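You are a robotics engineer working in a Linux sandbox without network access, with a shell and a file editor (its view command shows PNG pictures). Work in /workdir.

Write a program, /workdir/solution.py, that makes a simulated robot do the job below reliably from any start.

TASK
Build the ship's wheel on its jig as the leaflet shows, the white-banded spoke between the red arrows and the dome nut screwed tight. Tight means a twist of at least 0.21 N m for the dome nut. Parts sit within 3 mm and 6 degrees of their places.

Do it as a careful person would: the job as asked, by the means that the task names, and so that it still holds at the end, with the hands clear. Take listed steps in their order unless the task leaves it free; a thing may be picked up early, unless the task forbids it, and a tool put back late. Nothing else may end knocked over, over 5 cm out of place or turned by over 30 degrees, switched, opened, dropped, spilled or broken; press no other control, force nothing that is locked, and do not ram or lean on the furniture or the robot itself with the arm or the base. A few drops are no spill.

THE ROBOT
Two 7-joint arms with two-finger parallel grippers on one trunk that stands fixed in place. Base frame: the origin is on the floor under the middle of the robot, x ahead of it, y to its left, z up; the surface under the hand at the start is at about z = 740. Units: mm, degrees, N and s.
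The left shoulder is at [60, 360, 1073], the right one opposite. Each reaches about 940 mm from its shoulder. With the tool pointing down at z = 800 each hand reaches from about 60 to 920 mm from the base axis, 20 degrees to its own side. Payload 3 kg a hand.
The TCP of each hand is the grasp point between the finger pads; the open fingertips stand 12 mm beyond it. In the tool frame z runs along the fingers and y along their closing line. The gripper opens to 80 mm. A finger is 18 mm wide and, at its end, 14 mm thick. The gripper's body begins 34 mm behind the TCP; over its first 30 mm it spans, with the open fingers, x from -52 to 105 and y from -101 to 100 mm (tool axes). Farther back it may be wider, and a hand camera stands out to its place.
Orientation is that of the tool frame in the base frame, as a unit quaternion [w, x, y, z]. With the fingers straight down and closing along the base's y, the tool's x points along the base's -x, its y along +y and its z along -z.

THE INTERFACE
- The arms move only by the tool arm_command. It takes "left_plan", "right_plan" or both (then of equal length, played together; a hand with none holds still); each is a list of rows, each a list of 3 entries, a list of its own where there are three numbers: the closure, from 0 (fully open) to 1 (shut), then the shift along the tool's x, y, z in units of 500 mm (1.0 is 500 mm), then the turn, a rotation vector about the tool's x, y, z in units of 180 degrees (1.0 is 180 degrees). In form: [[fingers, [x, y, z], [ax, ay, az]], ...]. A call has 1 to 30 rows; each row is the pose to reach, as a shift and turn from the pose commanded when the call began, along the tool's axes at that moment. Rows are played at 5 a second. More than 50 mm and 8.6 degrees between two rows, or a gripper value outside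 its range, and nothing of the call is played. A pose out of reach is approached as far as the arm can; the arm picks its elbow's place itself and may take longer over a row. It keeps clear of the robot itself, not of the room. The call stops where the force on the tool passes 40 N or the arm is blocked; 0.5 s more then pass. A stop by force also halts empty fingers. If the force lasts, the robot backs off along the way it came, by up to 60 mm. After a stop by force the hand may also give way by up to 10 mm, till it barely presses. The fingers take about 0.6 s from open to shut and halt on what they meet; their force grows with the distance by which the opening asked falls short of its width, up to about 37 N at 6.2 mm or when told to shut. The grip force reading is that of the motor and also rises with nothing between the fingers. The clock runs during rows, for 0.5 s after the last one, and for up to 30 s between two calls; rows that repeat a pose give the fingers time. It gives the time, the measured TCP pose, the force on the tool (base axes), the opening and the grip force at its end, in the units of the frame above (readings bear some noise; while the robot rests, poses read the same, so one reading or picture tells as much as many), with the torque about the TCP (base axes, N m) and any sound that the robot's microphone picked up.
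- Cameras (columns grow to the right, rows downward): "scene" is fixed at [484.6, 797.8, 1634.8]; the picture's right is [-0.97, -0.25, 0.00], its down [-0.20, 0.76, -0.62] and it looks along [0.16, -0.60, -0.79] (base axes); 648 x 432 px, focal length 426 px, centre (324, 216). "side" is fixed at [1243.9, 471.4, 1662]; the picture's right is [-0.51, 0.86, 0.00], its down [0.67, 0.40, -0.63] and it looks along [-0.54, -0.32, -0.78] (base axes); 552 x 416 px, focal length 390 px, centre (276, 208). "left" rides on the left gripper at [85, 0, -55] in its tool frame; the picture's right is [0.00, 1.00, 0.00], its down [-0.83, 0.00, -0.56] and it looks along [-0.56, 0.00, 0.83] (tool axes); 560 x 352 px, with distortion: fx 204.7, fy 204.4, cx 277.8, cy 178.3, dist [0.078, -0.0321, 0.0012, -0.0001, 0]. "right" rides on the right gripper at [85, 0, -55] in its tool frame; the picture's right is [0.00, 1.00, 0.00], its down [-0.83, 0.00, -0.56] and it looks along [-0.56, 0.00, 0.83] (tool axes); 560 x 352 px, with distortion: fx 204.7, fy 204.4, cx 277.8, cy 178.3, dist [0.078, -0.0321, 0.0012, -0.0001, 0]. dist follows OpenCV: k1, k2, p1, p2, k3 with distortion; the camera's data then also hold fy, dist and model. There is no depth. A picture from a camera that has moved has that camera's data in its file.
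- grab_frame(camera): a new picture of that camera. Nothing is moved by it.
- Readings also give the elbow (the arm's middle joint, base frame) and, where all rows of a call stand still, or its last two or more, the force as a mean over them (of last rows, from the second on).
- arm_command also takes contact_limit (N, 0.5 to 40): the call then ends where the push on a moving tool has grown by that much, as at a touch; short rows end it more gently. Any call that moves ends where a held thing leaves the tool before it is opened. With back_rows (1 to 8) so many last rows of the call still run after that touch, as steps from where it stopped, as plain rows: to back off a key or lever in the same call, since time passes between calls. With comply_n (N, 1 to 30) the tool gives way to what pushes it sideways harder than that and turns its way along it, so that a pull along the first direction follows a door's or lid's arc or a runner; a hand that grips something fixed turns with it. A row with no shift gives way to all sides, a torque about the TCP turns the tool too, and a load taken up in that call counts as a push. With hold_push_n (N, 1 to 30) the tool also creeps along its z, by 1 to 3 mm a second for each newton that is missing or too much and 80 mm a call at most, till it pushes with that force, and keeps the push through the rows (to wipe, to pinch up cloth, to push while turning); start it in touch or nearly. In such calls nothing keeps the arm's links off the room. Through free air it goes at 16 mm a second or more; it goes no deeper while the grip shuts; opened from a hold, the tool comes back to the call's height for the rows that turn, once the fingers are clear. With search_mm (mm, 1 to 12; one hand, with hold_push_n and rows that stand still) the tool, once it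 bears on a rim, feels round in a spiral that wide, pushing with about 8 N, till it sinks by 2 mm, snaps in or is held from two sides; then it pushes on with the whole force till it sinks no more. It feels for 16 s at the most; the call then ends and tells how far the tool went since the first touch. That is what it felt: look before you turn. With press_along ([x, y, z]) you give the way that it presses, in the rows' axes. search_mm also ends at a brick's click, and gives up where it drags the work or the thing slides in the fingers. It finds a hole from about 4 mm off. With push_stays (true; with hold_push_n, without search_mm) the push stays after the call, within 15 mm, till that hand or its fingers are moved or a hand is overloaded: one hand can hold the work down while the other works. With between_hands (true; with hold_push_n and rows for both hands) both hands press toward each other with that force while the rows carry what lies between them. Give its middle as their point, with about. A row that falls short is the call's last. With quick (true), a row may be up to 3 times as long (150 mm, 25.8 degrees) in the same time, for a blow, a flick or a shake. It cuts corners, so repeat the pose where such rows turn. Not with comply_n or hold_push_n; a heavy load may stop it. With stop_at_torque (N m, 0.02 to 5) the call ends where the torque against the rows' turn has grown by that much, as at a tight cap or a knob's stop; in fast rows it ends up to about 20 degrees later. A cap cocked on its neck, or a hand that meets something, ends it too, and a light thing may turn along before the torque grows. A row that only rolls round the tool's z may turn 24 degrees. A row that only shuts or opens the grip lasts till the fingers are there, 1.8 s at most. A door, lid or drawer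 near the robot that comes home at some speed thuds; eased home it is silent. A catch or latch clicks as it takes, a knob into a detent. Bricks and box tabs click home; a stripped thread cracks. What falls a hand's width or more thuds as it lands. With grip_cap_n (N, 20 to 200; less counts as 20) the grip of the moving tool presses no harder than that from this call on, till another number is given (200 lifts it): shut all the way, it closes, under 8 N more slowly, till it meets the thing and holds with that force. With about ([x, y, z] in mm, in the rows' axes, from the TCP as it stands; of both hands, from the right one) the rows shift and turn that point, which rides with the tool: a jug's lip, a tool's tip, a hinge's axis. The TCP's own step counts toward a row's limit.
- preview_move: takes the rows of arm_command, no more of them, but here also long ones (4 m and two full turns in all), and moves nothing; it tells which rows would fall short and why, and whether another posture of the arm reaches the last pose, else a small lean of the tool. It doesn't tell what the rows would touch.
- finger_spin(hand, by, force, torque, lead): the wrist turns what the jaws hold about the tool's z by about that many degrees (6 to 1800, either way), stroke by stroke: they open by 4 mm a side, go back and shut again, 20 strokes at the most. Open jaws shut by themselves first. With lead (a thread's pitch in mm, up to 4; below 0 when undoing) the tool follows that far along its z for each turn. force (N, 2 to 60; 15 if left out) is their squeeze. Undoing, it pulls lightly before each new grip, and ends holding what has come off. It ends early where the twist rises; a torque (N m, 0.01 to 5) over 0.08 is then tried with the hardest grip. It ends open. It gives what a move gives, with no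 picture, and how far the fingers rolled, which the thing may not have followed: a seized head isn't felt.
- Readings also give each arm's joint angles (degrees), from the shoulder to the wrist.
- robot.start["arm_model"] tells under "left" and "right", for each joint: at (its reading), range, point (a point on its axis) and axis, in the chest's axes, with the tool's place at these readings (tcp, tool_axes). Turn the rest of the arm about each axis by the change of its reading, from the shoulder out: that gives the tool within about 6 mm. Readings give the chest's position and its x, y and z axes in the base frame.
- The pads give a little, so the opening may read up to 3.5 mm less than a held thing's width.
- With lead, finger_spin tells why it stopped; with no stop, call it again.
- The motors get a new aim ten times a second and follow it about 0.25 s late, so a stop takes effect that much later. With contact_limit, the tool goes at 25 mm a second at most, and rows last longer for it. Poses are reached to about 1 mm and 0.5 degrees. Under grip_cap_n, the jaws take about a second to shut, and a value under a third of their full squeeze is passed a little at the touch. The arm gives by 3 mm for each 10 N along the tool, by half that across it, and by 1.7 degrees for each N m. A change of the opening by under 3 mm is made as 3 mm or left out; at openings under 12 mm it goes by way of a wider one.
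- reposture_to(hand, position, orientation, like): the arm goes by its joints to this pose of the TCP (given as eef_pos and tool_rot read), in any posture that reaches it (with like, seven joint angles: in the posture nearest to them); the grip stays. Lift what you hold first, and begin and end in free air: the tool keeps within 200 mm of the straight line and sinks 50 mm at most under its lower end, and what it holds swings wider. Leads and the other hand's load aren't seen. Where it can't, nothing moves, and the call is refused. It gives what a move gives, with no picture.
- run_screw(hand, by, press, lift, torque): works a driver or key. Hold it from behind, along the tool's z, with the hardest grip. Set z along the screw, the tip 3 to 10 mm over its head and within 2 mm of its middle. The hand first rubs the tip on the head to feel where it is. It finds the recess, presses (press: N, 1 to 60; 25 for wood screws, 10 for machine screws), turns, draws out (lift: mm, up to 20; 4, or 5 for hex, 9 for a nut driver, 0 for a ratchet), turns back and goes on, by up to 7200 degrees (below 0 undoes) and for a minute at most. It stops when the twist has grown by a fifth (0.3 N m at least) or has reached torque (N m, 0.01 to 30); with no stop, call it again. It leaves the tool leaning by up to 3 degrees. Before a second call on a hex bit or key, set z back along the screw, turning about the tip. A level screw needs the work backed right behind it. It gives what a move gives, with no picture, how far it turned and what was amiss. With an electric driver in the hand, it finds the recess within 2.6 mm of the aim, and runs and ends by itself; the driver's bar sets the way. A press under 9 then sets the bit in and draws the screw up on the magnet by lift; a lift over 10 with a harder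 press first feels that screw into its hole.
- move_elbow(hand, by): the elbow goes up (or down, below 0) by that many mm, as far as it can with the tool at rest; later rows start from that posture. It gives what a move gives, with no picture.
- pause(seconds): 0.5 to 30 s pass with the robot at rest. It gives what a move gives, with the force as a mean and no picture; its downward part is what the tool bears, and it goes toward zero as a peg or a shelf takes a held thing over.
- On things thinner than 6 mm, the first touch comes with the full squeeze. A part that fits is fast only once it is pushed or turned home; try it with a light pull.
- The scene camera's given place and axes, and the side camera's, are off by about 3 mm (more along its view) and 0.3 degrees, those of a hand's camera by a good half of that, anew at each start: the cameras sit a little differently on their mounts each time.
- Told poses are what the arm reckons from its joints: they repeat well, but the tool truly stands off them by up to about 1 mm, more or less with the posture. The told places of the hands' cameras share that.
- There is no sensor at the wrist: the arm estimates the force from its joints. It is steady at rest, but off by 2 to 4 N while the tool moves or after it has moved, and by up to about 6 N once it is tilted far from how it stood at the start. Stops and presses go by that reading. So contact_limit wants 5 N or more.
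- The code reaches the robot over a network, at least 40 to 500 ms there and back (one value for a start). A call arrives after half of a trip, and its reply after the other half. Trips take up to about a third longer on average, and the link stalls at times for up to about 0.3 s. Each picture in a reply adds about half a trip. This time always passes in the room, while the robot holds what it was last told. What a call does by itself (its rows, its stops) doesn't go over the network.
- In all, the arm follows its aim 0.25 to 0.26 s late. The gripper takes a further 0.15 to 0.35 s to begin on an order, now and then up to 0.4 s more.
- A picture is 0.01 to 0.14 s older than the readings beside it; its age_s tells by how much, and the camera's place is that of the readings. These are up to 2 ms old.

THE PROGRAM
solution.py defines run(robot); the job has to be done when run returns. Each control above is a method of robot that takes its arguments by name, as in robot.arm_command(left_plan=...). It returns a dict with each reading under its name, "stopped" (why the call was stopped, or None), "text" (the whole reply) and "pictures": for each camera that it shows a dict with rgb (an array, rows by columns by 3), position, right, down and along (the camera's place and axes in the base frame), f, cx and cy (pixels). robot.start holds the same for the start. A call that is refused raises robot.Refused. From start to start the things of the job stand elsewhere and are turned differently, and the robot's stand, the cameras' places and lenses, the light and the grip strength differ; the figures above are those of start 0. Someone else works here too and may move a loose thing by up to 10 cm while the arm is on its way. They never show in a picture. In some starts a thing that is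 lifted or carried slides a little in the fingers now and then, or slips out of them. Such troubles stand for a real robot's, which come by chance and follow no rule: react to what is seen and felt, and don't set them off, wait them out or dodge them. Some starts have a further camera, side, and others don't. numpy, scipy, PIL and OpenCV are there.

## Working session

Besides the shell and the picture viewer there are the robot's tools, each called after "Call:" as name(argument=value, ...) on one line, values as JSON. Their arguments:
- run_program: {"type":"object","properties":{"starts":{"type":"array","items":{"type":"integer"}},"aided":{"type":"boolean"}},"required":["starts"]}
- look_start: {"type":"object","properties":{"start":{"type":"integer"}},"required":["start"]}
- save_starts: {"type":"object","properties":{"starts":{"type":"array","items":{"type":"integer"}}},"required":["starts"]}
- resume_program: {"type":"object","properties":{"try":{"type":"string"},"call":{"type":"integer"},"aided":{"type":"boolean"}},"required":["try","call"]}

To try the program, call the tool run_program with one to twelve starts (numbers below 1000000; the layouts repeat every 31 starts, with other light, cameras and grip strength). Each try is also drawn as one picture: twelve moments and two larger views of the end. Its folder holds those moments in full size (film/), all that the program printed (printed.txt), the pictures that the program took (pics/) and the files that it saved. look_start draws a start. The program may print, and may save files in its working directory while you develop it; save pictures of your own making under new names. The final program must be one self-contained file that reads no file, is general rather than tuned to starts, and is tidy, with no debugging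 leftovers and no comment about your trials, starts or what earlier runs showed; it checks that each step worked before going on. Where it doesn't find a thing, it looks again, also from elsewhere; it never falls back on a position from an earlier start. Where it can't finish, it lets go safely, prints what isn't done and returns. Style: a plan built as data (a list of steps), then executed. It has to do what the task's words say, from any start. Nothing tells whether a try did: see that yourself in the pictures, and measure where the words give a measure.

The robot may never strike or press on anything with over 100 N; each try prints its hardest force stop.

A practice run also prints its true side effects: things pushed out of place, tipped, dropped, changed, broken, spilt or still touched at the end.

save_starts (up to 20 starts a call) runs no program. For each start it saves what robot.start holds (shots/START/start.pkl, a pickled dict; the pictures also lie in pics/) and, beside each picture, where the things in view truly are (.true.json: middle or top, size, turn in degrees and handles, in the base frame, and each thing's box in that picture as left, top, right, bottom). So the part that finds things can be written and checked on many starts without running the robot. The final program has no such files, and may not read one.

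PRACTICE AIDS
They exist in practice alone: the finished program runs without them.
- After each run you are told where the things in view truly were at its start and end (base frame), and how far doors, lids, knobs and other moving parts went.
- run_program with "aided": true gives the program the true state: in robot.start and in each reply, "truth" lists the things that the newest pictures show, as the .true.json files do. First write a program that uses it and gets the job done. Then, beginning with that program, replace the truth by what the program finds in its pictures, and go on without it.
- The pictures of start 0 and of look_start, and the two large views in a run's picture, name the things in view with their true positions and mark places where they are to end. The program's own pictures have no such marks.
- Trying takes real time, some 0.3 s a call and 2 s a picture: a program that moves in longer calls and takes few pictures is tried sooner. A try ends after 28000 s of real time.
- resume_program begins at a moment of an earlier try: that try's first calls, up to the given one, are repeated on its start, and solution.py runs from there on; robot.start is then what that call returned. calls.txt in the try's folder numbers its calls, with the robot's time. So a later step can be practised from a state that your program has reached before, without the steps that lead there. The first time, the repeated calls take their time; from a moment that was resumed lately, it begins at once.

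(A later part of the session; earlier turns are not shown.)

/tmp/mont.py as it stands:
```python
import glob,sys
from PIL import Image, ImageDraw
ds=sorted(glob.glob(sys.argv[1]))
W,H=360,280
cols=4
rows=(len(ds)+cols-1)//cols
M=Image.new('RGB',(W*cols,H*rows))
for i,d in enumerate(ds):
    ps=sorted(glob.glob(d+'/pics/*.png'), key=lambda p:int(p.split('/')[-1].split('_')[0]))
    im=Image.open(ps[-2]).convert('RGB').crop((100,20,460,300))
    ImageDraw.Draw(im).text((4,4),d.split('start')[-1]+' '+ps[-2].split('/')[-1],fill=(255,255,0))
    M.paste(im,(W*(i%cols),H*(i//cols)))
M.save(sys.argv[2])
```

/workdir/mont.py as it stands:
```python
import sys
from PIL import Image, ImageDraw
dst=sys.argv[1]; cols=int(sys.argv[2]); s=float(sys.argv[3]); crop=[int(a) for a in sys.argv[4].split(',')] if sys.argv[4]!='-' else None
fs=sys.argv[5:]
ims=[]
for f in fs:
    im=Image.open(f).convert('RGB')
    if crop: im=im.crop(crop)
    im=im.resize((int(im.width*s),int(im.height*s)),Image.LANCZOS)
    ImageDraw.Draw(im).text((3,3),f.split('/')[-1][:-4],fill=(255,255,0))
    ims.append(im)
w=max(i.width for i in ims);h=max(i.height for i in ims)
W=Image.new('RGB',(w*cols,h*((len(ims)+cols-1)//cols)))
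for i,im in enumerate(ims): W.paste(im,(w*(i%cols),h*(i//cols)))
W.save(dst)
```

Call:
run_program(starts=[698,699,700,701,702,703,705,706,707,708,709,710])

```text
start 698: the program ran to its end; ended at 927 s after 420 calls; force stops 0; side effects: none; picture: runs/062_start698/film.png
truly, at the start (base frame, mm): wheel hub middle [857.0, -29.0, 758.0], turned 0.0 degrees; wheel spoke middle [730.0, 471.0, 751.0], turned 95.0 degrees; rim segment middle [513.0, -147.0, 750.0], turned 1.0 degrees; wheel spoke middle [593.0, 436.0, 751.0], turned -90.0 degrees; rim segment middle [484.0, -266.0, 750.0], turned -2.0 degrees; king spoke middle [631.0, 484.0, 751.0], turned 90.0 degrees; rim segment middle [571.0, -131.0, 750.0], turned 15.0 degrees; wheel spoke middle [853.0, 382.0, 751.0], turned 95.0 degrees; rim segment middle [557.0, -252.0, 750.0], turned -22.0 degrees; wheel spoke middle [488.0, 417.0, 751.0], turned -88.0 degrees; rim segment middle [646.0, -108.0, 750.0], turned 9.0 degrees; wheel spoke middle [681.0, 428.0, 751.0], turned -91.0 degrees; rim segment middle [640.0, -260.0, 750.0], turned 3.0 degrees; wheel spoke middle [798.0, 460.0, 751.0], turned -89.0 degrees; rim segment middle [766.0, -388.0, 750.0], turned 124.0 degrees; wheel spoke middle [543.0, 439.0, 751.0], turned 96.0 degrees
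truly, at the end (base frame, mm): wheel hub middle [685.0, 120.0, 770.0], turned 0.0 degrees; wheel spoke middle [757.0, 193.0, 763.0], turned 45.0 degrees; rim segment middle [793.0, 75.0, 762.0], turned -22.0 degrees; wheel spoke middle [611.0, 47.0, 763.0], turned -135.0 degrees; rim segment middle [640.0, 229.0, 762.0], turned 113.0 degrees; king spoke middle [789.0, 120.0, 763.0], turned 0.0 degrees; rim segment middle [729.0, 228.0, 762.0], turned 67.0 degrees; wheel spoke middle [612.0, 193.0, 763.0], turned 135.0 degrees; rim segment middle [639.0, 11.0, 762.0], turned -112.0 degrees; wheel spoke middle [758.0, 46.0, 763.0], turned -45.0 degrees; rim segment middle [793.0, 165.0, 762.0], turned 24.0 degrees; wheel spoke middle [581.0, 119.0, 763.0], turned 180.0 degrees; rim segment middle [729.0, 11.0, 762.0], turned -68.0 degrees; wheel spoke middle [685.0, 17.0, 763.0], turned -90.0 degrees; rim segment middle [577.0, 75.0, 762.0], turned -157.0 degrees; wheel spoke middle [685.0, 224.0, 763.0], turned 90.0 degrees

start 699: the program ran to its end; ended at 1015 s after 432 calls; force stops 0; side effects: none; picture: runs/062_start699/film.png
truly, at the start (base frame, mm): wheel hub middle [726.0, -98.0, 758.0], turned 4.0 degrees; wheel spoke middle [680.0, 492.0, 751.0], turned 91.0 degrees; rim segment middle [453.0, -122.0, 750.0], turned 27.0 degrees; wheel spoke middle [547.0, 380.0, 751.0], turned -89.0 degrees; rim segment middle [550.0, -334.0, 750.0], turned 83.0 degrees; king spoke middle [594.0, 451.0, 751.0], turned 88.0 degrees; rim segment middle [519.0, -86.0, 750.0], turned 3.0 degrees; wheel spoke middle [775.0, 466.0, 751.0], turned 95.0 degrees; rim segment middle [644.0, -264.0, 750.0], turned -84.0 degrees; wheel spoke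 middle [453.0, 368.0, 751.0], turned -93.0 degrees; rim segment middle [586.0, -144.0, 750.0], turned -4.0 degrees; wheel spoke middle [635.0, 394.0, 751.0], turned -89.0 degrees; rim segment middle [879.0, -151.0, 750.0], turned -105.0 degrees; wheel spoke middle [725.0, 435.0, 751.0], turned -90.0 degrees; rim segment middle [646.0, -172.0, 750.0], turned 1.0 degrees; wheel spoke middle [502.0, 457.0, 751.0], turned 87.0 degrees
truly, at the end (base frame, mm): wheel hub middle [635.0, 120.0, 770.0], turned 0.0 degrees; wheel spoke middle [634.0, 222.0, 763.0], turned 90.0 degrees; rim segment middle [679.0, 228.0, 762.0], turned 68.0 degrees; wheel spoke middle [708.0, 47.0, 763.0], turned -45.0 degrees; rim segment middle [527.0, 74.0, 762.0], turned -158.0 degrees; king spoke middle [738.0, 120.0, 763.0], turned 0.0 degrees; rim segment middle [590.0, 227.0, 762.0], turned 113.0 degrees; wheel spoke middle [561.0, 193.0, 763.0], turned 135.0 degrees; rim segment middle [680.0, 11.0, 762.0], turned -67.0 degrees; wheel spoke middle [635.0, 16.0, 763.0], turned -90.0 degrees; rim segment middle [743.0, 75.0, 762.0], turned -23.0 degrees; wheel spoke middle [532.0, 119.0, 763.0], turned -180.0 degrees; rim segment middle [591.0, 11.0, 762.0], turned -112.0 degrees; wheel spoke middle [562.0, 46.0, 763.0], turned -135.0 degrees; rim segment middle [743.0, 165.0, 762.0], turned 22.0 degrees; wheel spoke middle [708.0, 193.0, 763.0], turned 45.0 degrees
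seat the spoke at 90 degrees: the fingers did not get hold of the spoke
seat the spoke at 180 degrees: the spoke slipped out of the fingers

start 700: the program ran to its end; ended at 1037 s after 441 calls; force stops 0; side effects: none; picture: runs/062_start700/film.png
truly, at the start (base frame, mm): wheel hub middle [839.0, -88.0, 758.0], turned -162.0 degrees; wheel spoke middle [732.0, 474.0, 751.0], turned 90.0 degrees; rim segment middle [492.0, -123.0, 750.0], turned 3.0 degrees; wheel spoke middle [591.0, 449.0, 751.0], turned -90.0 degrees; rim segment middle [502.0, -311.0, 750.0], turned 15.0 degrees; king spoke middle [638.0, 468.0, 751.0], turned 92.0 degrees; rim segment middle [550.0, -120.0, 750.0], turned -5.0 degrees; wheel spoke middle [879.0, 375.0, 751.0], turned 85.0 degrees; rim segment middle [573.0, -293.0, 750.0], turned 4.0 degrees; wheel spoke middle [495.0, 426.0, 751.0], turned -89.0 degrees; rim segment middle [878.0, -286.0, 750.0], turned 172.0 degrees; wheel spoke middle [690.0, 432.0, 751.0], turned -91.0 degrees; rim segment middle [629.0, -225.0, 750.0], turned -12.0 degrees; wheel spoke middle [803.0, 352.0, 751.0], turned -84.0 degrees; rim segment middle [696.0, -101.0, 750.0], turned 54.0 degrees; wheel spoke middle [541.0, 428.0, 751.0], turned 94.0 degrees
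truly, at the end (base frame, mm): wheel hub middle [685.0, 120.0, 770.0], turned -180.0 degrees; wheel spoke middle [758.0, 194.0, 763.0], turned 45.0 degrees; rim segment middle [729.0, 229.0, 762.0], turned 67.0 degrees; wheel spoke middle [611.0, 47.0, 763.0], turned -135.0 degrees; rim segment middle [576.0, 164.0, 762.0], turned 158.0 degrees; king spoke middle [788.0, 120.0, 763.0], turned 0.0 degrees; rim segment middle [793.0, 165.0, 762.0], turned 22.0 degrees; wheel spoke middle [612.0, 193.0, 763.0], turned 135.0 degrees; rim segment middle [577.0, 76.0, 762.0], turned -158.0 degrees; wheel spoke middle [758.0, 46.0, 763.0], turned -45.0 degrees; rim segment middle [793.0, 74.0, 762.0], turned -23.0 degrees; wheel spoke middle [582.0, 120.0, 763.0], turned -180.0 degrees; rim segment middle [729.0, 12.0, 762.0], turned -68.0 degrees; wheel spoke middle [684.0, 16.0, 763.0], turned -90.0 degrees; rim segment middle [640.0, 228.0, 762.0], turned 113.0 degrees; wheel spoke middle [684.0, 224.0, 763.0], turned 90.0 degrees
seat the spoke at 135 degrees: the fingers did not get hold of the spoke

start 701: the program ran to its end; ended at 879 s after 409 calls; force stops 0; side effects: none; picture: runs/062_start701/film.png
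truly, at the start (base frame, mm): wheel hub middle [610.0, -167.0, 758.0], turned -14.0 degrees; wheel spoke middle [531.0, 342.0, 751.0], turned 93.0 degrees; rim segment middle [316.0, -227.0, 750.0], turned 4.0 degrees; wheel spoke middle [396.0, 331.0, 751.0], turned -93.0 degrees; rim segment middle [350.0, -347.0, 750.0], turned -134.0 degrees; king spoke middle [439.0, 364.0, 751.0], turned 90.0 degrees; rim segment middle [371.0, -249.0, 750.0], turned -6.0 degrees; wheel spoke middle [616.0, 319.0, 751.0], turned 91.0 degrees; rim segment middle [432.0, -498.0, 750.0], turned 31.0 degrees; wheel spoke middle [302.0, 282.0, 751.0], turned -85.0 degrees; rim segment middle [432.0, -214.0, 750.0], turned -11.0 degrees; wheel spoke middle [481.0, 350.0, 751.0], turned -88.0 degrees; rim segment middle [441.0, -336.0, 750.0], turned 3.0 degrees; wheel spoke middle [576.0, 346.0, 751.0], turned -90.0 degrees; rim segment middle [507.0, -217.0, 750.0], turned 21.0 degrees; wheel spoke middle [348.0, 364.0, 751.0], turned 90.0 degrees
truly, at the end (base frame, mm): wheel hub middle [485.0, 20.0, 770.0], turned 0.0 degrees; wheel spoke middle [486.0, 123.0, 763.0], turned 90.0 degrees; rim segment middle [530.0, -88.0, 762.0], turned -68.0 degrees; wheel spoke middle [412.0, 93.0, 763.0], turned 135.0 degrees; rim segment middle [440.0, -88.0, 762.0], turned -113.0 degrees; king spoke middle [588.0, 20.0, 763.0], turned 0.0 degrees; rim segment middle [593.0, 64.0, 762.0], turned 22.0 degrees; wheel spoke middle [558.0, -54.0, 763.0], turned -45.0 degrees; rim segment middle [376.0, 64.0, 762.0], turned 157.0 degrees; wheel spoke middle [485.0, -83.0, 763.0], turned -90.0 degrees; rim segment middle [592.0, -25.0, 762.0], turned -22.0 degrees; wheel spoke middle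 [381.0, 20.0, 763.0], turned -180.0 degrees; rim segment middle [377.0, -25.0, 762.0], turned -156.0 degrees; wheel spoke middle [412.0, -53.0, 763.0], turned -135.0 degrees; rim segment middle [441.0, 129.0, 762.0], turned 112.0 degrees; wheel spoke middle [559.0, 93.0, 763.0], turned 45.0 degrees
seat the spoke at 225 degrees: the fingers did not get hold of the spoke

start 702: the program ran to its end; ended at 924 s after 423 calls; force stops 0; side effects: none; picture: runs/062_start702/film.png
truly, at the start (base frame, mm): wheel hub middle [723.0, -161.0, 758.0], turned 178.0 degrees; wheel spoke middle [677.0, 370.0, 751.0], turned 91.0 degrees; rim segment middle [448.0, -139.0, 750.0], turned 2.0 degrees; wheel spoke middle [541.0, 380.0, 751.0], turned -90.0 degrees; rim segment middle [563.0, -442.0, 750.0], turned 67.0 degrees; king spoke middle [589.0, 414.0, 751.0], turned 90.0 degrees; rim segment middle [452.0, -426.0, 750.0], turned 15.0 degrees; wheel spoke middle [825.0, 341.0, 751.0], turned -103.0 degrees; rim segment middle [471.0, -272.0, 750.0], turned -104.0 degrees; wheel spoke middle [445.0, 363.0, 751.0], turned -85.0 degrees; rim segment middle [822.0, -55.0, 750.0], turned -180.0 degrees; wheel spoke middle [635.0, 374.0, 751.0], turned -89.0 degrees; rim segment middle [571.0, -294.0, 750.0], turned 30.0 degrees; wheel spoke middle [749.0, 351.0, 751.0], turned -94.0 degrees; rim segment middle [606.0, -175.0, 750.0], turned -153.0 degrees; wheel spoke middle [497.0, 430.0, 751.0], turned 86.0 degrees
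truly, at the end (base frame, mm): wheel hub middle [635.0, 70.0, 770.0], turned -180.0 degrees; wheel spoke middle [708.0, 144.0, 763.0], turned 45.0 degrees; rim segment middle [744.0, 116.0, 762.0], turned 22.0 degrees; wheel spoke middle [562.0, -4.0, 763.0], turned -135.0 degrees; rim segment middle [526.0, 114.0, 762.0], turned 157.0 degrees; king spoke middle [739.0, 70.0, 763.0], turned 0.0 degrees; rim segment middle [591.0, -39.0, 762.0], turned -112.0 degrees; wheel spoke middle [531.0, 69.0, 763.0], turned 180.0 degrees; rim segment middle [679.0, -39.0, 762.0], turned -68.0 degrees; wheel spoke middle [635.0, -34.0, 763.0], turned -90.0 degrees; rim segment middle [743.0, 25.0, 762.0], turned -22.0 degrees; wheel spoke middle [708.0, -3.0, 763.0], turned -45.0 degrees; rim segment middle [590.0, 178.0, 762.0], turned 113.0 degrees; wheel spoke middle [562.0, 142.0, 763.0], turned 135.0 degrees; rim segment middle [680.0, 178.0, 762.0], turned 68.0 degrees; wheel spoke middle [635.0, 173.0, 763.0], turned 90.0 degrees

start 703: the program ran to its end; ended at 917 s after 433 calls; force stops 0; side effects: none; picture: runs/062_start703/film.png
truly, at the start (base frame, mm): wheel hub middle [773.0, -139.0, 758.0], turned 116.0 degrees; wheel spoke middle [681.0, 341.0, 751.0], turned 90.0 degrees; rim segment middle [434.0, 117.0, 750.0], turned -164.0 degrees; wheel spoke middle [538.0, 403.0, 751.0], turned -88.0 degrees; rim segment middle [514.0, -330.0, 750.0], turned -72.0 degrees; king spoke middle [591.0, 419.0, 751.0], turned 87.0 degrees; rim segment middle [520.0, -120.0, 750.0], turned -6.0 degrees; wheel spoke middle [773.0, 450.0, 751.0], turned 96.0 degrees; rim segment middle [594.0, -427.0, 750.0], turned 118.0 degrees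; wheel spoke middle [431.0, 386.0, 751.0], turned -88.0 degrees; rim segment middle [577.0, -190.0, 750.0], turned -3.0 degrees; wheel spoke middle [634.0, 386.0, 751.0], turned -90.0 degrees; rim segment middle [698.0, -340.0, 750.0], turned -31.0 degrees; wheel spoke middle [725.0, 386.0, 751.0], turned -90.0 degrees; rim segment middle [653.0, -161.0, 750.0], turned -30.0 degrees; wheel spoke middle [490.0, 392.0, 751.0], turned 89.0 degrees
truly, at the end (base frame, mm): wheel hub middle [635.0, 70.0, 770.0], turned 180.0 degrees; wheel spoke middle [562.0, 143.0, 763.0], turned 135.0 degrees; rim segment middle [591.0, 178.0, 762.0], turned 113.0 degrees; wheel spoke middle [531.0, 70.0, 763.0], turned -180.0 degrees; rim segment middle [679.0, -38.0, 762.0], turned -68.0 degrees; king spoke middle [738.0, 70.0, 763.0], turned 0.0 degrees; rim segment middle [743.0, 116.0, 762.0], turned 23.0 degrees; wheel spoke middle [635.0, 173.0, 763.0], turned 90.0 degrees; rim segment middle [526.0, 114.0, 762.0], turned 157.0 degrees; wheel spoke middle [635.0, -33.0, 763.0], turned -90.0 degrees; rim segment middle [679.0, 178.0, 762.0], turned 67.0 degrees; wheel spoke middle [561.0, -3.0, 763.0], turned -135.0 degrees; rim segment middle [742.0, 25.0, 762.0], turned -22.0 degrees; wheel spoke middle [708.0, -3.0, 763.0], turned -45.0 degrees; rim segment middle [589.0, -38.0, 762.0], turned -112.0 degrees; wheel spoke middle [708.0, 144.0, 763.0], turned 45.0 degrees

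start 705: the program ran to its end; ended at 964 s after 404 calls; force stops 0; side effects: none; picture: runs/062_start705/film.png
truly, at the start (base frame, mm): wheel hub middle [763.0, -102.0, 758.0], turned -98.0 degrees; wheel spoke middle [680.0, 464.0, 751.0], turned 90.0 degrees; rim segment middle [444.0, -137.0, 750.0], turned 10.0 degrees; wheel spoke middle [544.0, 399.0, 751.0], turned -95.0 degrees; rim segment middle [569.0, -256.0, 750.0], turned 143.0 degrees; king spoke middle [589.0, 464.0, 751.0], turned 90.0 degrees; rim segment middle [516.0, -129.0, 750.0], turned 8.0 degrees; wheel spoke middle [797.0, 417.0, 751.0], turned 80.0 degrees; rim segment middle [498.0, -338.0, 750.0], turned -80.0 degrees; wheel spoke middle [439.0, 379.0, 751.0], turned -96.0 degrees; rim segment middle [587.0, -114.0, 750.0], turned -7.0 degrees; wheel spoke middle [631.0, 414.0, 751.0], turned -93.0 degrees; rim segment middle [613.0, -383.0, 750.0], turned 153.0 degrees; wheel spoke middle [739.0, 441.0, 751.0], turned -87.0 degrees; rim segment middle [666.0, -100.0, 750.0], turned 3.0 degrees; wheel spoke middle [498.0, 464.0, 751.0], turned 90.0 degrees
truly, at the end (base frame, mm): wheel hub middle [635.0, 120.0, 770.0], turned -90.0 degrees; wheel spoke middle [635.0, 224.0, 763.0], turned 90.0 degrees; rim segment middle [679.0, 228.0, 762.0], turned 68.0 degrees; wheel spoke middle [561.0, 47.0, 763.0], turned -135.0 degrees; rim segment middle [527.0, 164.0, 762.0], turned 158.0 degrees; king spoke middle [739.0, 120.0, 763.0], turned 0.0 degrees; rim segment middle [590.0, 227.0, 762.0], turned 113.0 degrees; wheel spoke middle [708.0, 194.0, 763.0], turned 45.0 degrees; rim segment middle [590.0, 12.0, 762.0], turned -113.0 degrees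; wheel spoke middle [562.0, 193.0, 763.0], turned 135.0 degrees; rim segment middle [744.0, 76.0, 762.0], turned -22.0 degrees; wheel spoke middle [532.0, 119.0, 763.0], turned 180.0 degrees; rim segment middle [527.0, 75.0, 762.0], turned -158.0 degrees; wheel spoke middle [635.0, 16.0, 763.0], turned -90.0 degrees; rim segment middle [744.0, 166.0, 762.0], turned 23.0 degrees; wheel spoke middle [708.0, 46.0, 763.0], turned -45.0 degrees

start 706: the program ran to its end; ended at 1008 s after 439 calls; force stops 0; side effects: none; picture: runs/062_start706/film.png
truly, at the start (base frame, mm): wheel hub middle [797.0, -178.0, 758.0], turned 122.0 degrees; wheel spoke middle [730.0, 414.0, 751.0], turned 90.0 degrees; rim segment middle [493.0, -154.0, 750.0], turned -42.0 degrees; wheel spoke middle [591.0, 390.0, 751.0], turned -89.0 degrees; rim segment middle [499.0, -265.0, 750.0], turned 2.0 degrees; king spoke middle [639.0, 414.0, 751.0], turned 90.0 degrees; rim segment middle [578.0, -176.0, 750.0], turned 3.0 degrees; wheel spoke middle [847.0, 330.0, 751.0], turned 104.0 degrees; rim segment middle [576.0, -341.0, 750.0], turned 11.0 degrees; wheel spoke middle [494.0, 391.0, 751.0], turned -80.0 degrees; rim segment middle [639.0, -153.0, 750.0], turned 6.0 degrees; wheel spoke middle [681.0, 394.0, 751.0], turned -91.0 degrees; rim segment middle [700.0, -299.0, 750.0], turned -13.0 degrees; wheel spoke middle [781.0, 330.0, 751.0], turned -93.0 degrees; rim segment middle [702.0, -150.0, 750.0], turned -5.0 degrees; wheel spoke middle [548.0, 414.0, 751.0], turned 90.0 degrees
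truly, at the end (base frame, mm): wheel hub middle [685.0, 70.0, 770.0], turned 180.0 degrees; wheel spoke middle [685.0, 173.0, 763.0], turned 90.0 degrees; rim segment middle [730.0, -38.0, 762.0], turned -68.0 degrees; wheel spoke middle [611.0, -3.0, 763.0], turned -135.0 degrees; rim segment middle [640.0, 178.0, 762.0], turned 112.0 degrees; king spoke middle [789.0, 70.0, 763.0], turned 0.0 degrees; rim segment middle [730.0, 178.0, 762.0], turned 67.0 degrees; wheel spoke middle [612.0, 143.0, 763.0], turned 135.0 degrees; rim segment middle [577.0, 114.0, 762.0], turned 158.0 degrees; wheel spoke middle [685.0, -33.0, 763.0], turned -90.0 degrees; rim segment middle [793.0, 115.0, 762.0], turned 23.0 degrees; wheel spoke middle [581.0, 69.0, 763.0], turned -180.0 degrees; rim segment middle [640.0, -38.0, 762.0], turned -112.0 degrees; wheel spoke middle [759.0, -3.0, 763.0], turned -45.0 degrees; rim segment middle [794.0, 26.0, 762.0], turned -22.0 degrees; wheel spoke middle [758.0, 143.0, 763.0], turned 46.0 degrees
seat the segment at 202.5 degrees: the fingers did not get hold of the segment

start 707: the program ran to its end; ended at 954 s after 443 calls; force stops 0; side effects: none; picture: runs/062_start707/film.png
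truly, at the start (base frame, mm): wheel hub middle [591.0, -202.0, 758.0], turned 177.0 degrees; wheel spoke middle [585.0, 400.0, 751.0], turned 88.0 degrees; rim segment middle [487.0, -330.0, 750.0], turned -1.0 degrees; wheel spoke middle [450.0, 387.0, 751.0], turned -89.0 degrees; rim segment middle [357.0, -268.0, 750.0], turned 98.0 degrees; king spoke middle [492.0, 403.0, 751.0], turned 90.0 degrees; rim segment middle [390.0, -188.0, 750.0], turned 26.0 degrees; wheel spoke middle [736.0, 437.0, 751.0], turned 107.0 degrees; rim segment middle [617.0, -411.0, 750.0], turned -14.0 degrees; wheel spoke middle [350.0, 334.0, 751.0], turned -94.0 degrees; rim segment middle [699.0, -186.0, 750.0], turned 81.0 degrees; wheel spoke middle [537.0, 395.0, 751.0], turned -93.0 degrees; rim segment middle [543.0, -312.0, 750.0], turned 0.0 degrees; wheel spoke middle [649.0, 403.0, 751.0], turned -86.0 degrees; rim segment middle [482.0, -202.0, 750.0], turned 8.0 degrees; wheel spoke middle [395.0, 455.0, 751.0], turned 89.0 degrees
truly, at the end (base frame, mm): wheel hub middle [535.0, 70.0, 770.0], turned 180.0 degrees; wheel spoke middle [609.0, 143.0, 763.0], turned 45.0 degrees; rim segment middle [491.0, 179.0, 762.0], turned 113.0 degrees; wheel spoke middle [461.0, -3.0, 763.0], turned -135.0 degrees; rim segment middle [427.0, 25.0, 762.0], turned -157.0 degrees; king spoke middle [639.0, 70.0, 763.0], turned 0.0 degrees; rim segment middle [490.0, -37.0, 762.0], turned -112.0 degrees; wheel spoke middle [608.0, -4.0, 763.0], turned -45.0 degrees; rim segment middle [643.0, 24.0, 762.0], turned -23.0 degrees; wheel spoke middle [535.0, -33.0, 763.0], turned -90.0 degrees; rim segment middle [427.0, 114.0, 762.0], turned 157.0 degrees; wheel spoke middle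 [431.0, 70.0, 763.0], turned -180.0 degrees; rim segment middle [581.0, 178.0, 762.0], turned 67.0 degrees; wheel spoke middle [463.0, 143.0, 763.0], turned 135.0 degrees; rim segment middle [644.0, 114.0, 762.0], turned 22.0 degrees; wheel spoke middle [535.0, 174.0, 763.0], turned 90.0 degrees
seat the hub: the hub is no longer where it was
seat the segment at 157.5 degrees: the segment slipped out of the fingers
seat the segment at 247.5 degrees: the segment slipped out of the fingers

start 708: the program ran to its end; ended at 1129 s after 494 calls; force stops 0; side effects: none; picture: runs/062_start708/film.png
truly, at the start (base frame, mm): wheel hub middle [724.0, -128.0, 758.0], turned -5.0 degrees; wheel spoke middle [736.0, 476.0, 751.0], turned 89.0 degrees; rim segment middle [490.0, -111.0, 750.0], turned 6.0 degrees; wheel spoke middle [590.0, 420.0, 751.0], turned -89.0 degrees; rim segment middle [508.0, -269.0, 750.0], turned -58.0 degrees; king spoke middle [640.0, 501.0, 751.0], turned 88.0 degrees; rim segment middle [552.0, -164.0, 750.0], turned -6.0 degrees; wheel spoke middle [853.0, 481.0, 751.0], turned 94.0 degrees; rim segment middle [628.0, -381.0, 750.0], turned -80.0 degrees; wheel spoke middle [498.0, 390.0, 751.0], turned -92.0 degrees; rim segment middle [628.0, -92.0, 750.0], turned -19.0 degrees; wheel spoke middle [688.0, 418.0, 751.0], turned -87.0 degrees; rim segment middle [825.0, -175.0, 750.0], turned 166.0 degrees; wheel spoke middle [776.0, 439.0, 751.0], turned -90.0 degrees; rim segment middle [617.0, -298.0, 750.0], turned 122.0 degrees; wheel spoke middle [547.0, 430.0, 751.0], turned 89.0 degrees
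truly, at the end (base frame, mm): wheel hub middle [685.0, 120.0, 770.0], turned 0.0 degrees; wheel spoke middle [758.0, 193.0, 763.0], turned 45.0 degrees; rim segment middle [729.0, 228.0, 762.0], turned 67.0 degrees; wheel spoke middle [758.0, 46.0, 763.0], turned -45.0 degrees; rim segment middle [639.0, 12.0, 762.0], turned -112.0 degrees; king spoke middle [789.0, 120.0, 763.0], turned 0.0 degrees; rim segment middle [793.0, 166.0, 762.0], turned 22.0 degrees; wheel spoke middle [612.0, 193.0, 763.0], turned 135.0 degrees; rim segment middle [729.0, 11.0, 762.0], turned -69.0 degrees; wheel spoke middle [582.0, 120.0, 763.0], turned -180.0 degrees; rim segment middle [793.0, 75.0, 762.0], turned -22.0 degrees; wheel spoke middle [685.0, 17.0, 763.0], turned -90.0 degrees; rim segment middle [577.0, 74.0, 762.0], turned -157.0 degrees; wheel spoke middle [611.0, 46.0, 763.0], turned -135.0 degrees; rim segment middle [576.0, 164.0, 762.0], turned 158.0 degrees; wheel spoke middle [685.0, 224.0, 763.0], turned 90.0 degrees
seat the hub: the hub slipped out of the fingers
seat the spoke at 315 degrees: the spoke slipped out of the fingers

start 709: the program ran to its end; ended at 981 s after 437 calls; force stops 0; side effects: none; picture: runs/062_start709/film.png
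truly, at the start (base frame, mm): wheel hub middle [846.0, -92.0, 758.0], turned -88.0 degrees; wheel spoke middle [727.0, 467.0, 751.0], turned 94.0 degrees; rim segment middle [566.0, -122.0, 750.0], turned -159.0 degrees; wheel spoke middle [593.0, 435.0, 751.0], turned -90.0 degrees; rim segment middle [505.0, -218.0, 750.0], turned 103.0 degrees; king spoke middle [638.0, 428.0, 751.0], turned 93.0 degrees; rim segment middle [488.0, 80.0, 750.0], turned 155.0 degrees; wheel spoke middle [823.0, 444.0, 751.0], turned 85.0 degrees; rim segment middle [480.0, -100.0, 750.0], turned -163.0 degrees; wheel spoke middle [502.0, 415.0, 751.0], turned -87.0 degrees; rim segment middle [632.0, -126.0, 750.0], turned -1.0 degrees; wheel spoke middle [684.0, 435.0, 751.0], turned -90.0 degrees; rim segment middle [583.0, -253.0, 750.0], turned 180.0 degrees; wheel spoke middle [776.0, 410.0, 751.0], turned -91.0 degrees; rim segment middle [747.0, -149.0, 750.0], turned -143.0 degrees; wheel spoke middle [551.0, 445.0, 751.0], turned 90.0 degrees
truly, at the end (base frame, mm): wheel hub middle [685.0, 120.0, 770.0], turned -90.0 degrees; wheel spoke middle [612.0, 193.0, 763.0], turned 135.0 degrees; rim segment middle [792.0, 74.0, 762.0], turned -23.0 degrees; wheel spoke middle [581.0, 119.0, 763.0], turned -180.0 degrees; rim segment middle [577.0, 164.0, 762.0], turned 157.0 degrees; king spoke middle [788.0, 119.0, 763.0], turned 0.0 degrees; rim segment middle [576.0, 74.0, 762.0], turned -157.0 degrees; wheel spoke middle [759.0, 192.0, 763.0], turned 45.0 degrees; rim segment middle [731.0, 228.0, 762.0], turned 67.0 degrees; wheel spoke middle [758.0, 46.0, 763.0], turned -45.0 degrees; rim segment middle [793.0, 164.0, 762.0], turned 22.0 degrees; wheel spoke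 middle [611.0, 47.0, 763.0], turned -135.0 degrees; rim segment middle [641.0, 11.0, 762.0], turned -111.0 degrees; wheel spoke middle [685.0, 17.0, 763.0], turned -90.0 degrees; rim segment middle [730.0, 12.0, 762.0], turned -68.0 degrees; wheel spoke middle [686.0, 223.0, 763.0], turned 90.0 degrees
seat the spoke at 225 degrees: the spoke slipped out of the fingers

start 710: the program ran to its end; ended at 881 s after 415 calls; force stops 0; side effects: none; picture: runs/062_start710/film.png
truly, at the start (base frame, mm): wheel hub middle [688.0, -155.0, 758.0], turned -90.0 degrees; wheel spoke middle [530.0, 464.0, 751.0], turned 90.0 degrees; rim segment middle [326.0, -130.0, 750.0], turned -31.0 degrees; wheel spoke middle [397.0, 450.0, 751.0], turned -91.0 degrees; rim segment middle [506.0, -386.0, 750.0], turned 138.0 degrees; king spoke middle [440.0, 453.0, 751.0], turned 90.0 degrees; rim segment middle [407.0, -375.0, 750.0], turned -123.0 degrees; wheel spoke middle [655.0, 503.0, 751.0], turned 86.0 degrees; rim segment middle [349.0, -289.0, 750.0], turned -80.0 degrees; wheel spoke middle [305.0, 453.0, 751.0], turned -86.0 degrees; rim segment middle [395.0, -133.0, 750.0], turned -4.0 degrees; wheel spoke middle [481.0, 451.0, 751.0], turned -92.0 degrees; rim segment middle [433.0, -271.0, 750.0], turned 7.0 degrees; wheel spoke middle [596.0, 481.0, 751.0], turned -97.0 degrees; rim segment middle [584.0, -138.0, 750.0], turned -13.0 degrees; wheel spoke middle [348.0, 464.0, 751.0], turned 90.0 degrees
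truly, at the end (base frame, mm): wheel hub middle [485.0, 120.0, 770.0], turned -90.0 degrees; wheel spoke middle [485.0, 224.0, 763.0], turned 90.0 degrees; rim segment middle [530.0, 229.0, 762.0], turned 67.0 degrees; wheel spoke middle [382.0, 120.0, 763.0], turned 180.0 degrees; rim segment middle [377.0, 75.0, 762.0], turned -158.0 degrees; king spoke middle [588.0, 120.0, 763.0], turned 0.0 degrees; rim segment middle [440.0, 12.0, 762.0], turned -113.0 degrees; wheel spoke middle [559.0, 193.0, 763.0], turned 45.0 degrees; rim segment middle [530.0, 11.0, 762.0], turned -68.0 degrees; wheel spoke middle [412.0, 193.0, 763.0], turned 135.0 degrees; rim segment middle [377.0, 166.0, 762.0], turned 158.0 degrees; wheel spoke middle [412.0, 47.0, 763.0], turned -135.0 degrees; rim segment middle [593.0, 75.0, 762.0], turned -23.0 degrees; wheel spoke middle [485.0, 17.0, 763.0], turned -90.0 degrees; rim segment middle [441.0, 229.0, 762.0], turned 113.0 degrees; wheel spoke middle [558.0, 47.0, 763.0], turned -45.0 degrees
seat the spoke at 180 degrees: the fingers did not get hold of the spoke
```

```bash
cd /workdir; python3 /tmp/mont.py 'runs/062_*' v/end062.png; md5sum solution.py final_058.py runs/062_start710/solution.py; cat runs/058_*/printed.txt runs/059_*/printed.txt runs/062_*/printed.txt | sed -E 's/^[^:]*: //; s/the (white-banded spoke|spoke|segment|hub|cap|dome nut)/PART/' | sort | uniq -c; grep -c "not done" runs/058_*/printed.txt runs/059_*/printed.txt runs/062_*/printed.txt | grep -v ":0"; grep -n -E "open\(|pickle|truth|log\(" solution.py
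```

```text
354dd369ce297394abb09541218665f2  solution.py
354dd369ce297394abb09541218665f2  final_058.py
354dd369ce297394abb09541218665f2  runs/062_start710/solution.py
      1 PART does not go in
     12 PART is no longer where it was
      1 PART is not seen in its place
     15 PART slipped out of the fingers
      8 the fingers did not get hold of PART
456:        logs = np.log(self.smooth + 4)
```

View /workdir/v/end062.png

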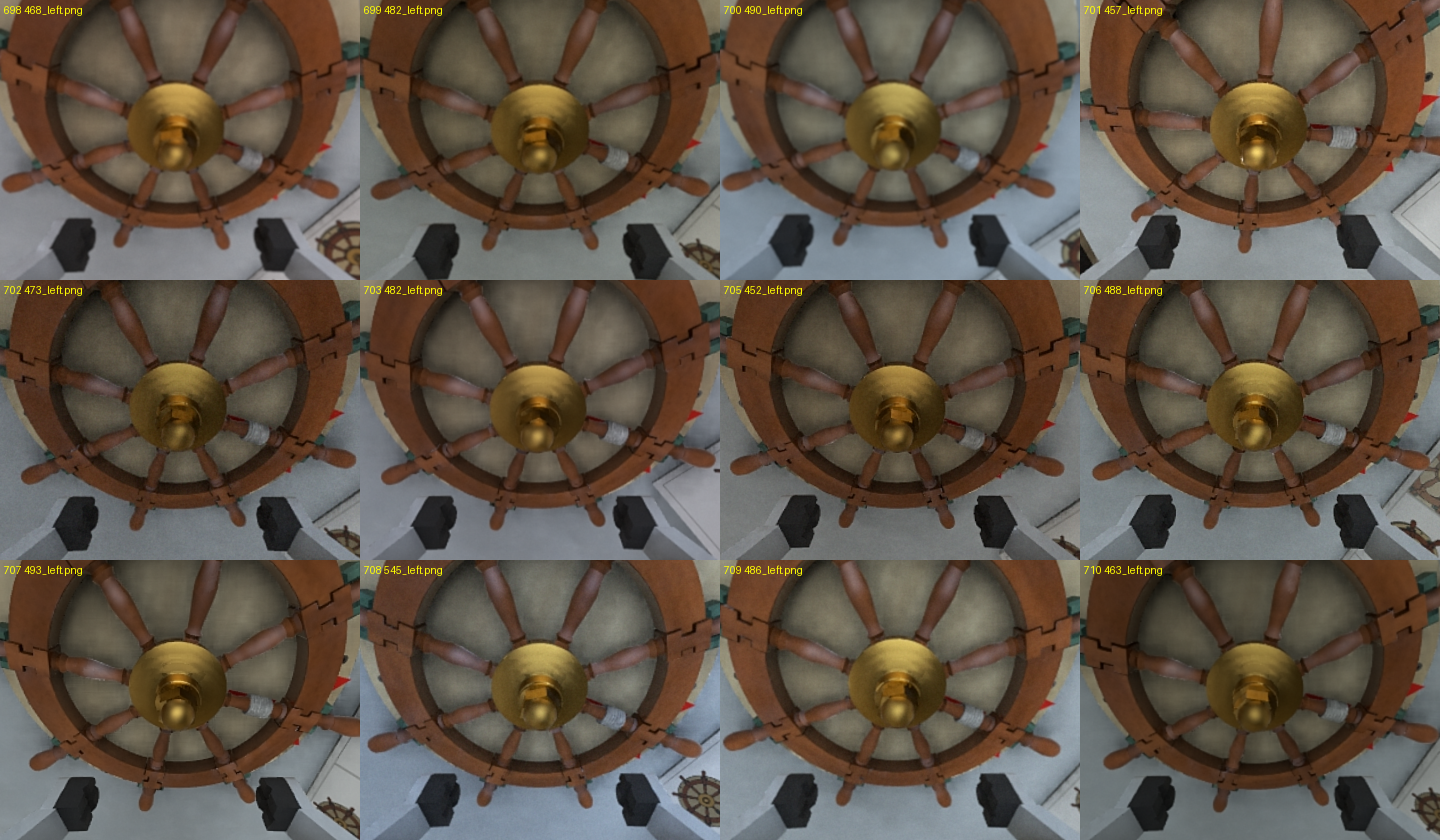

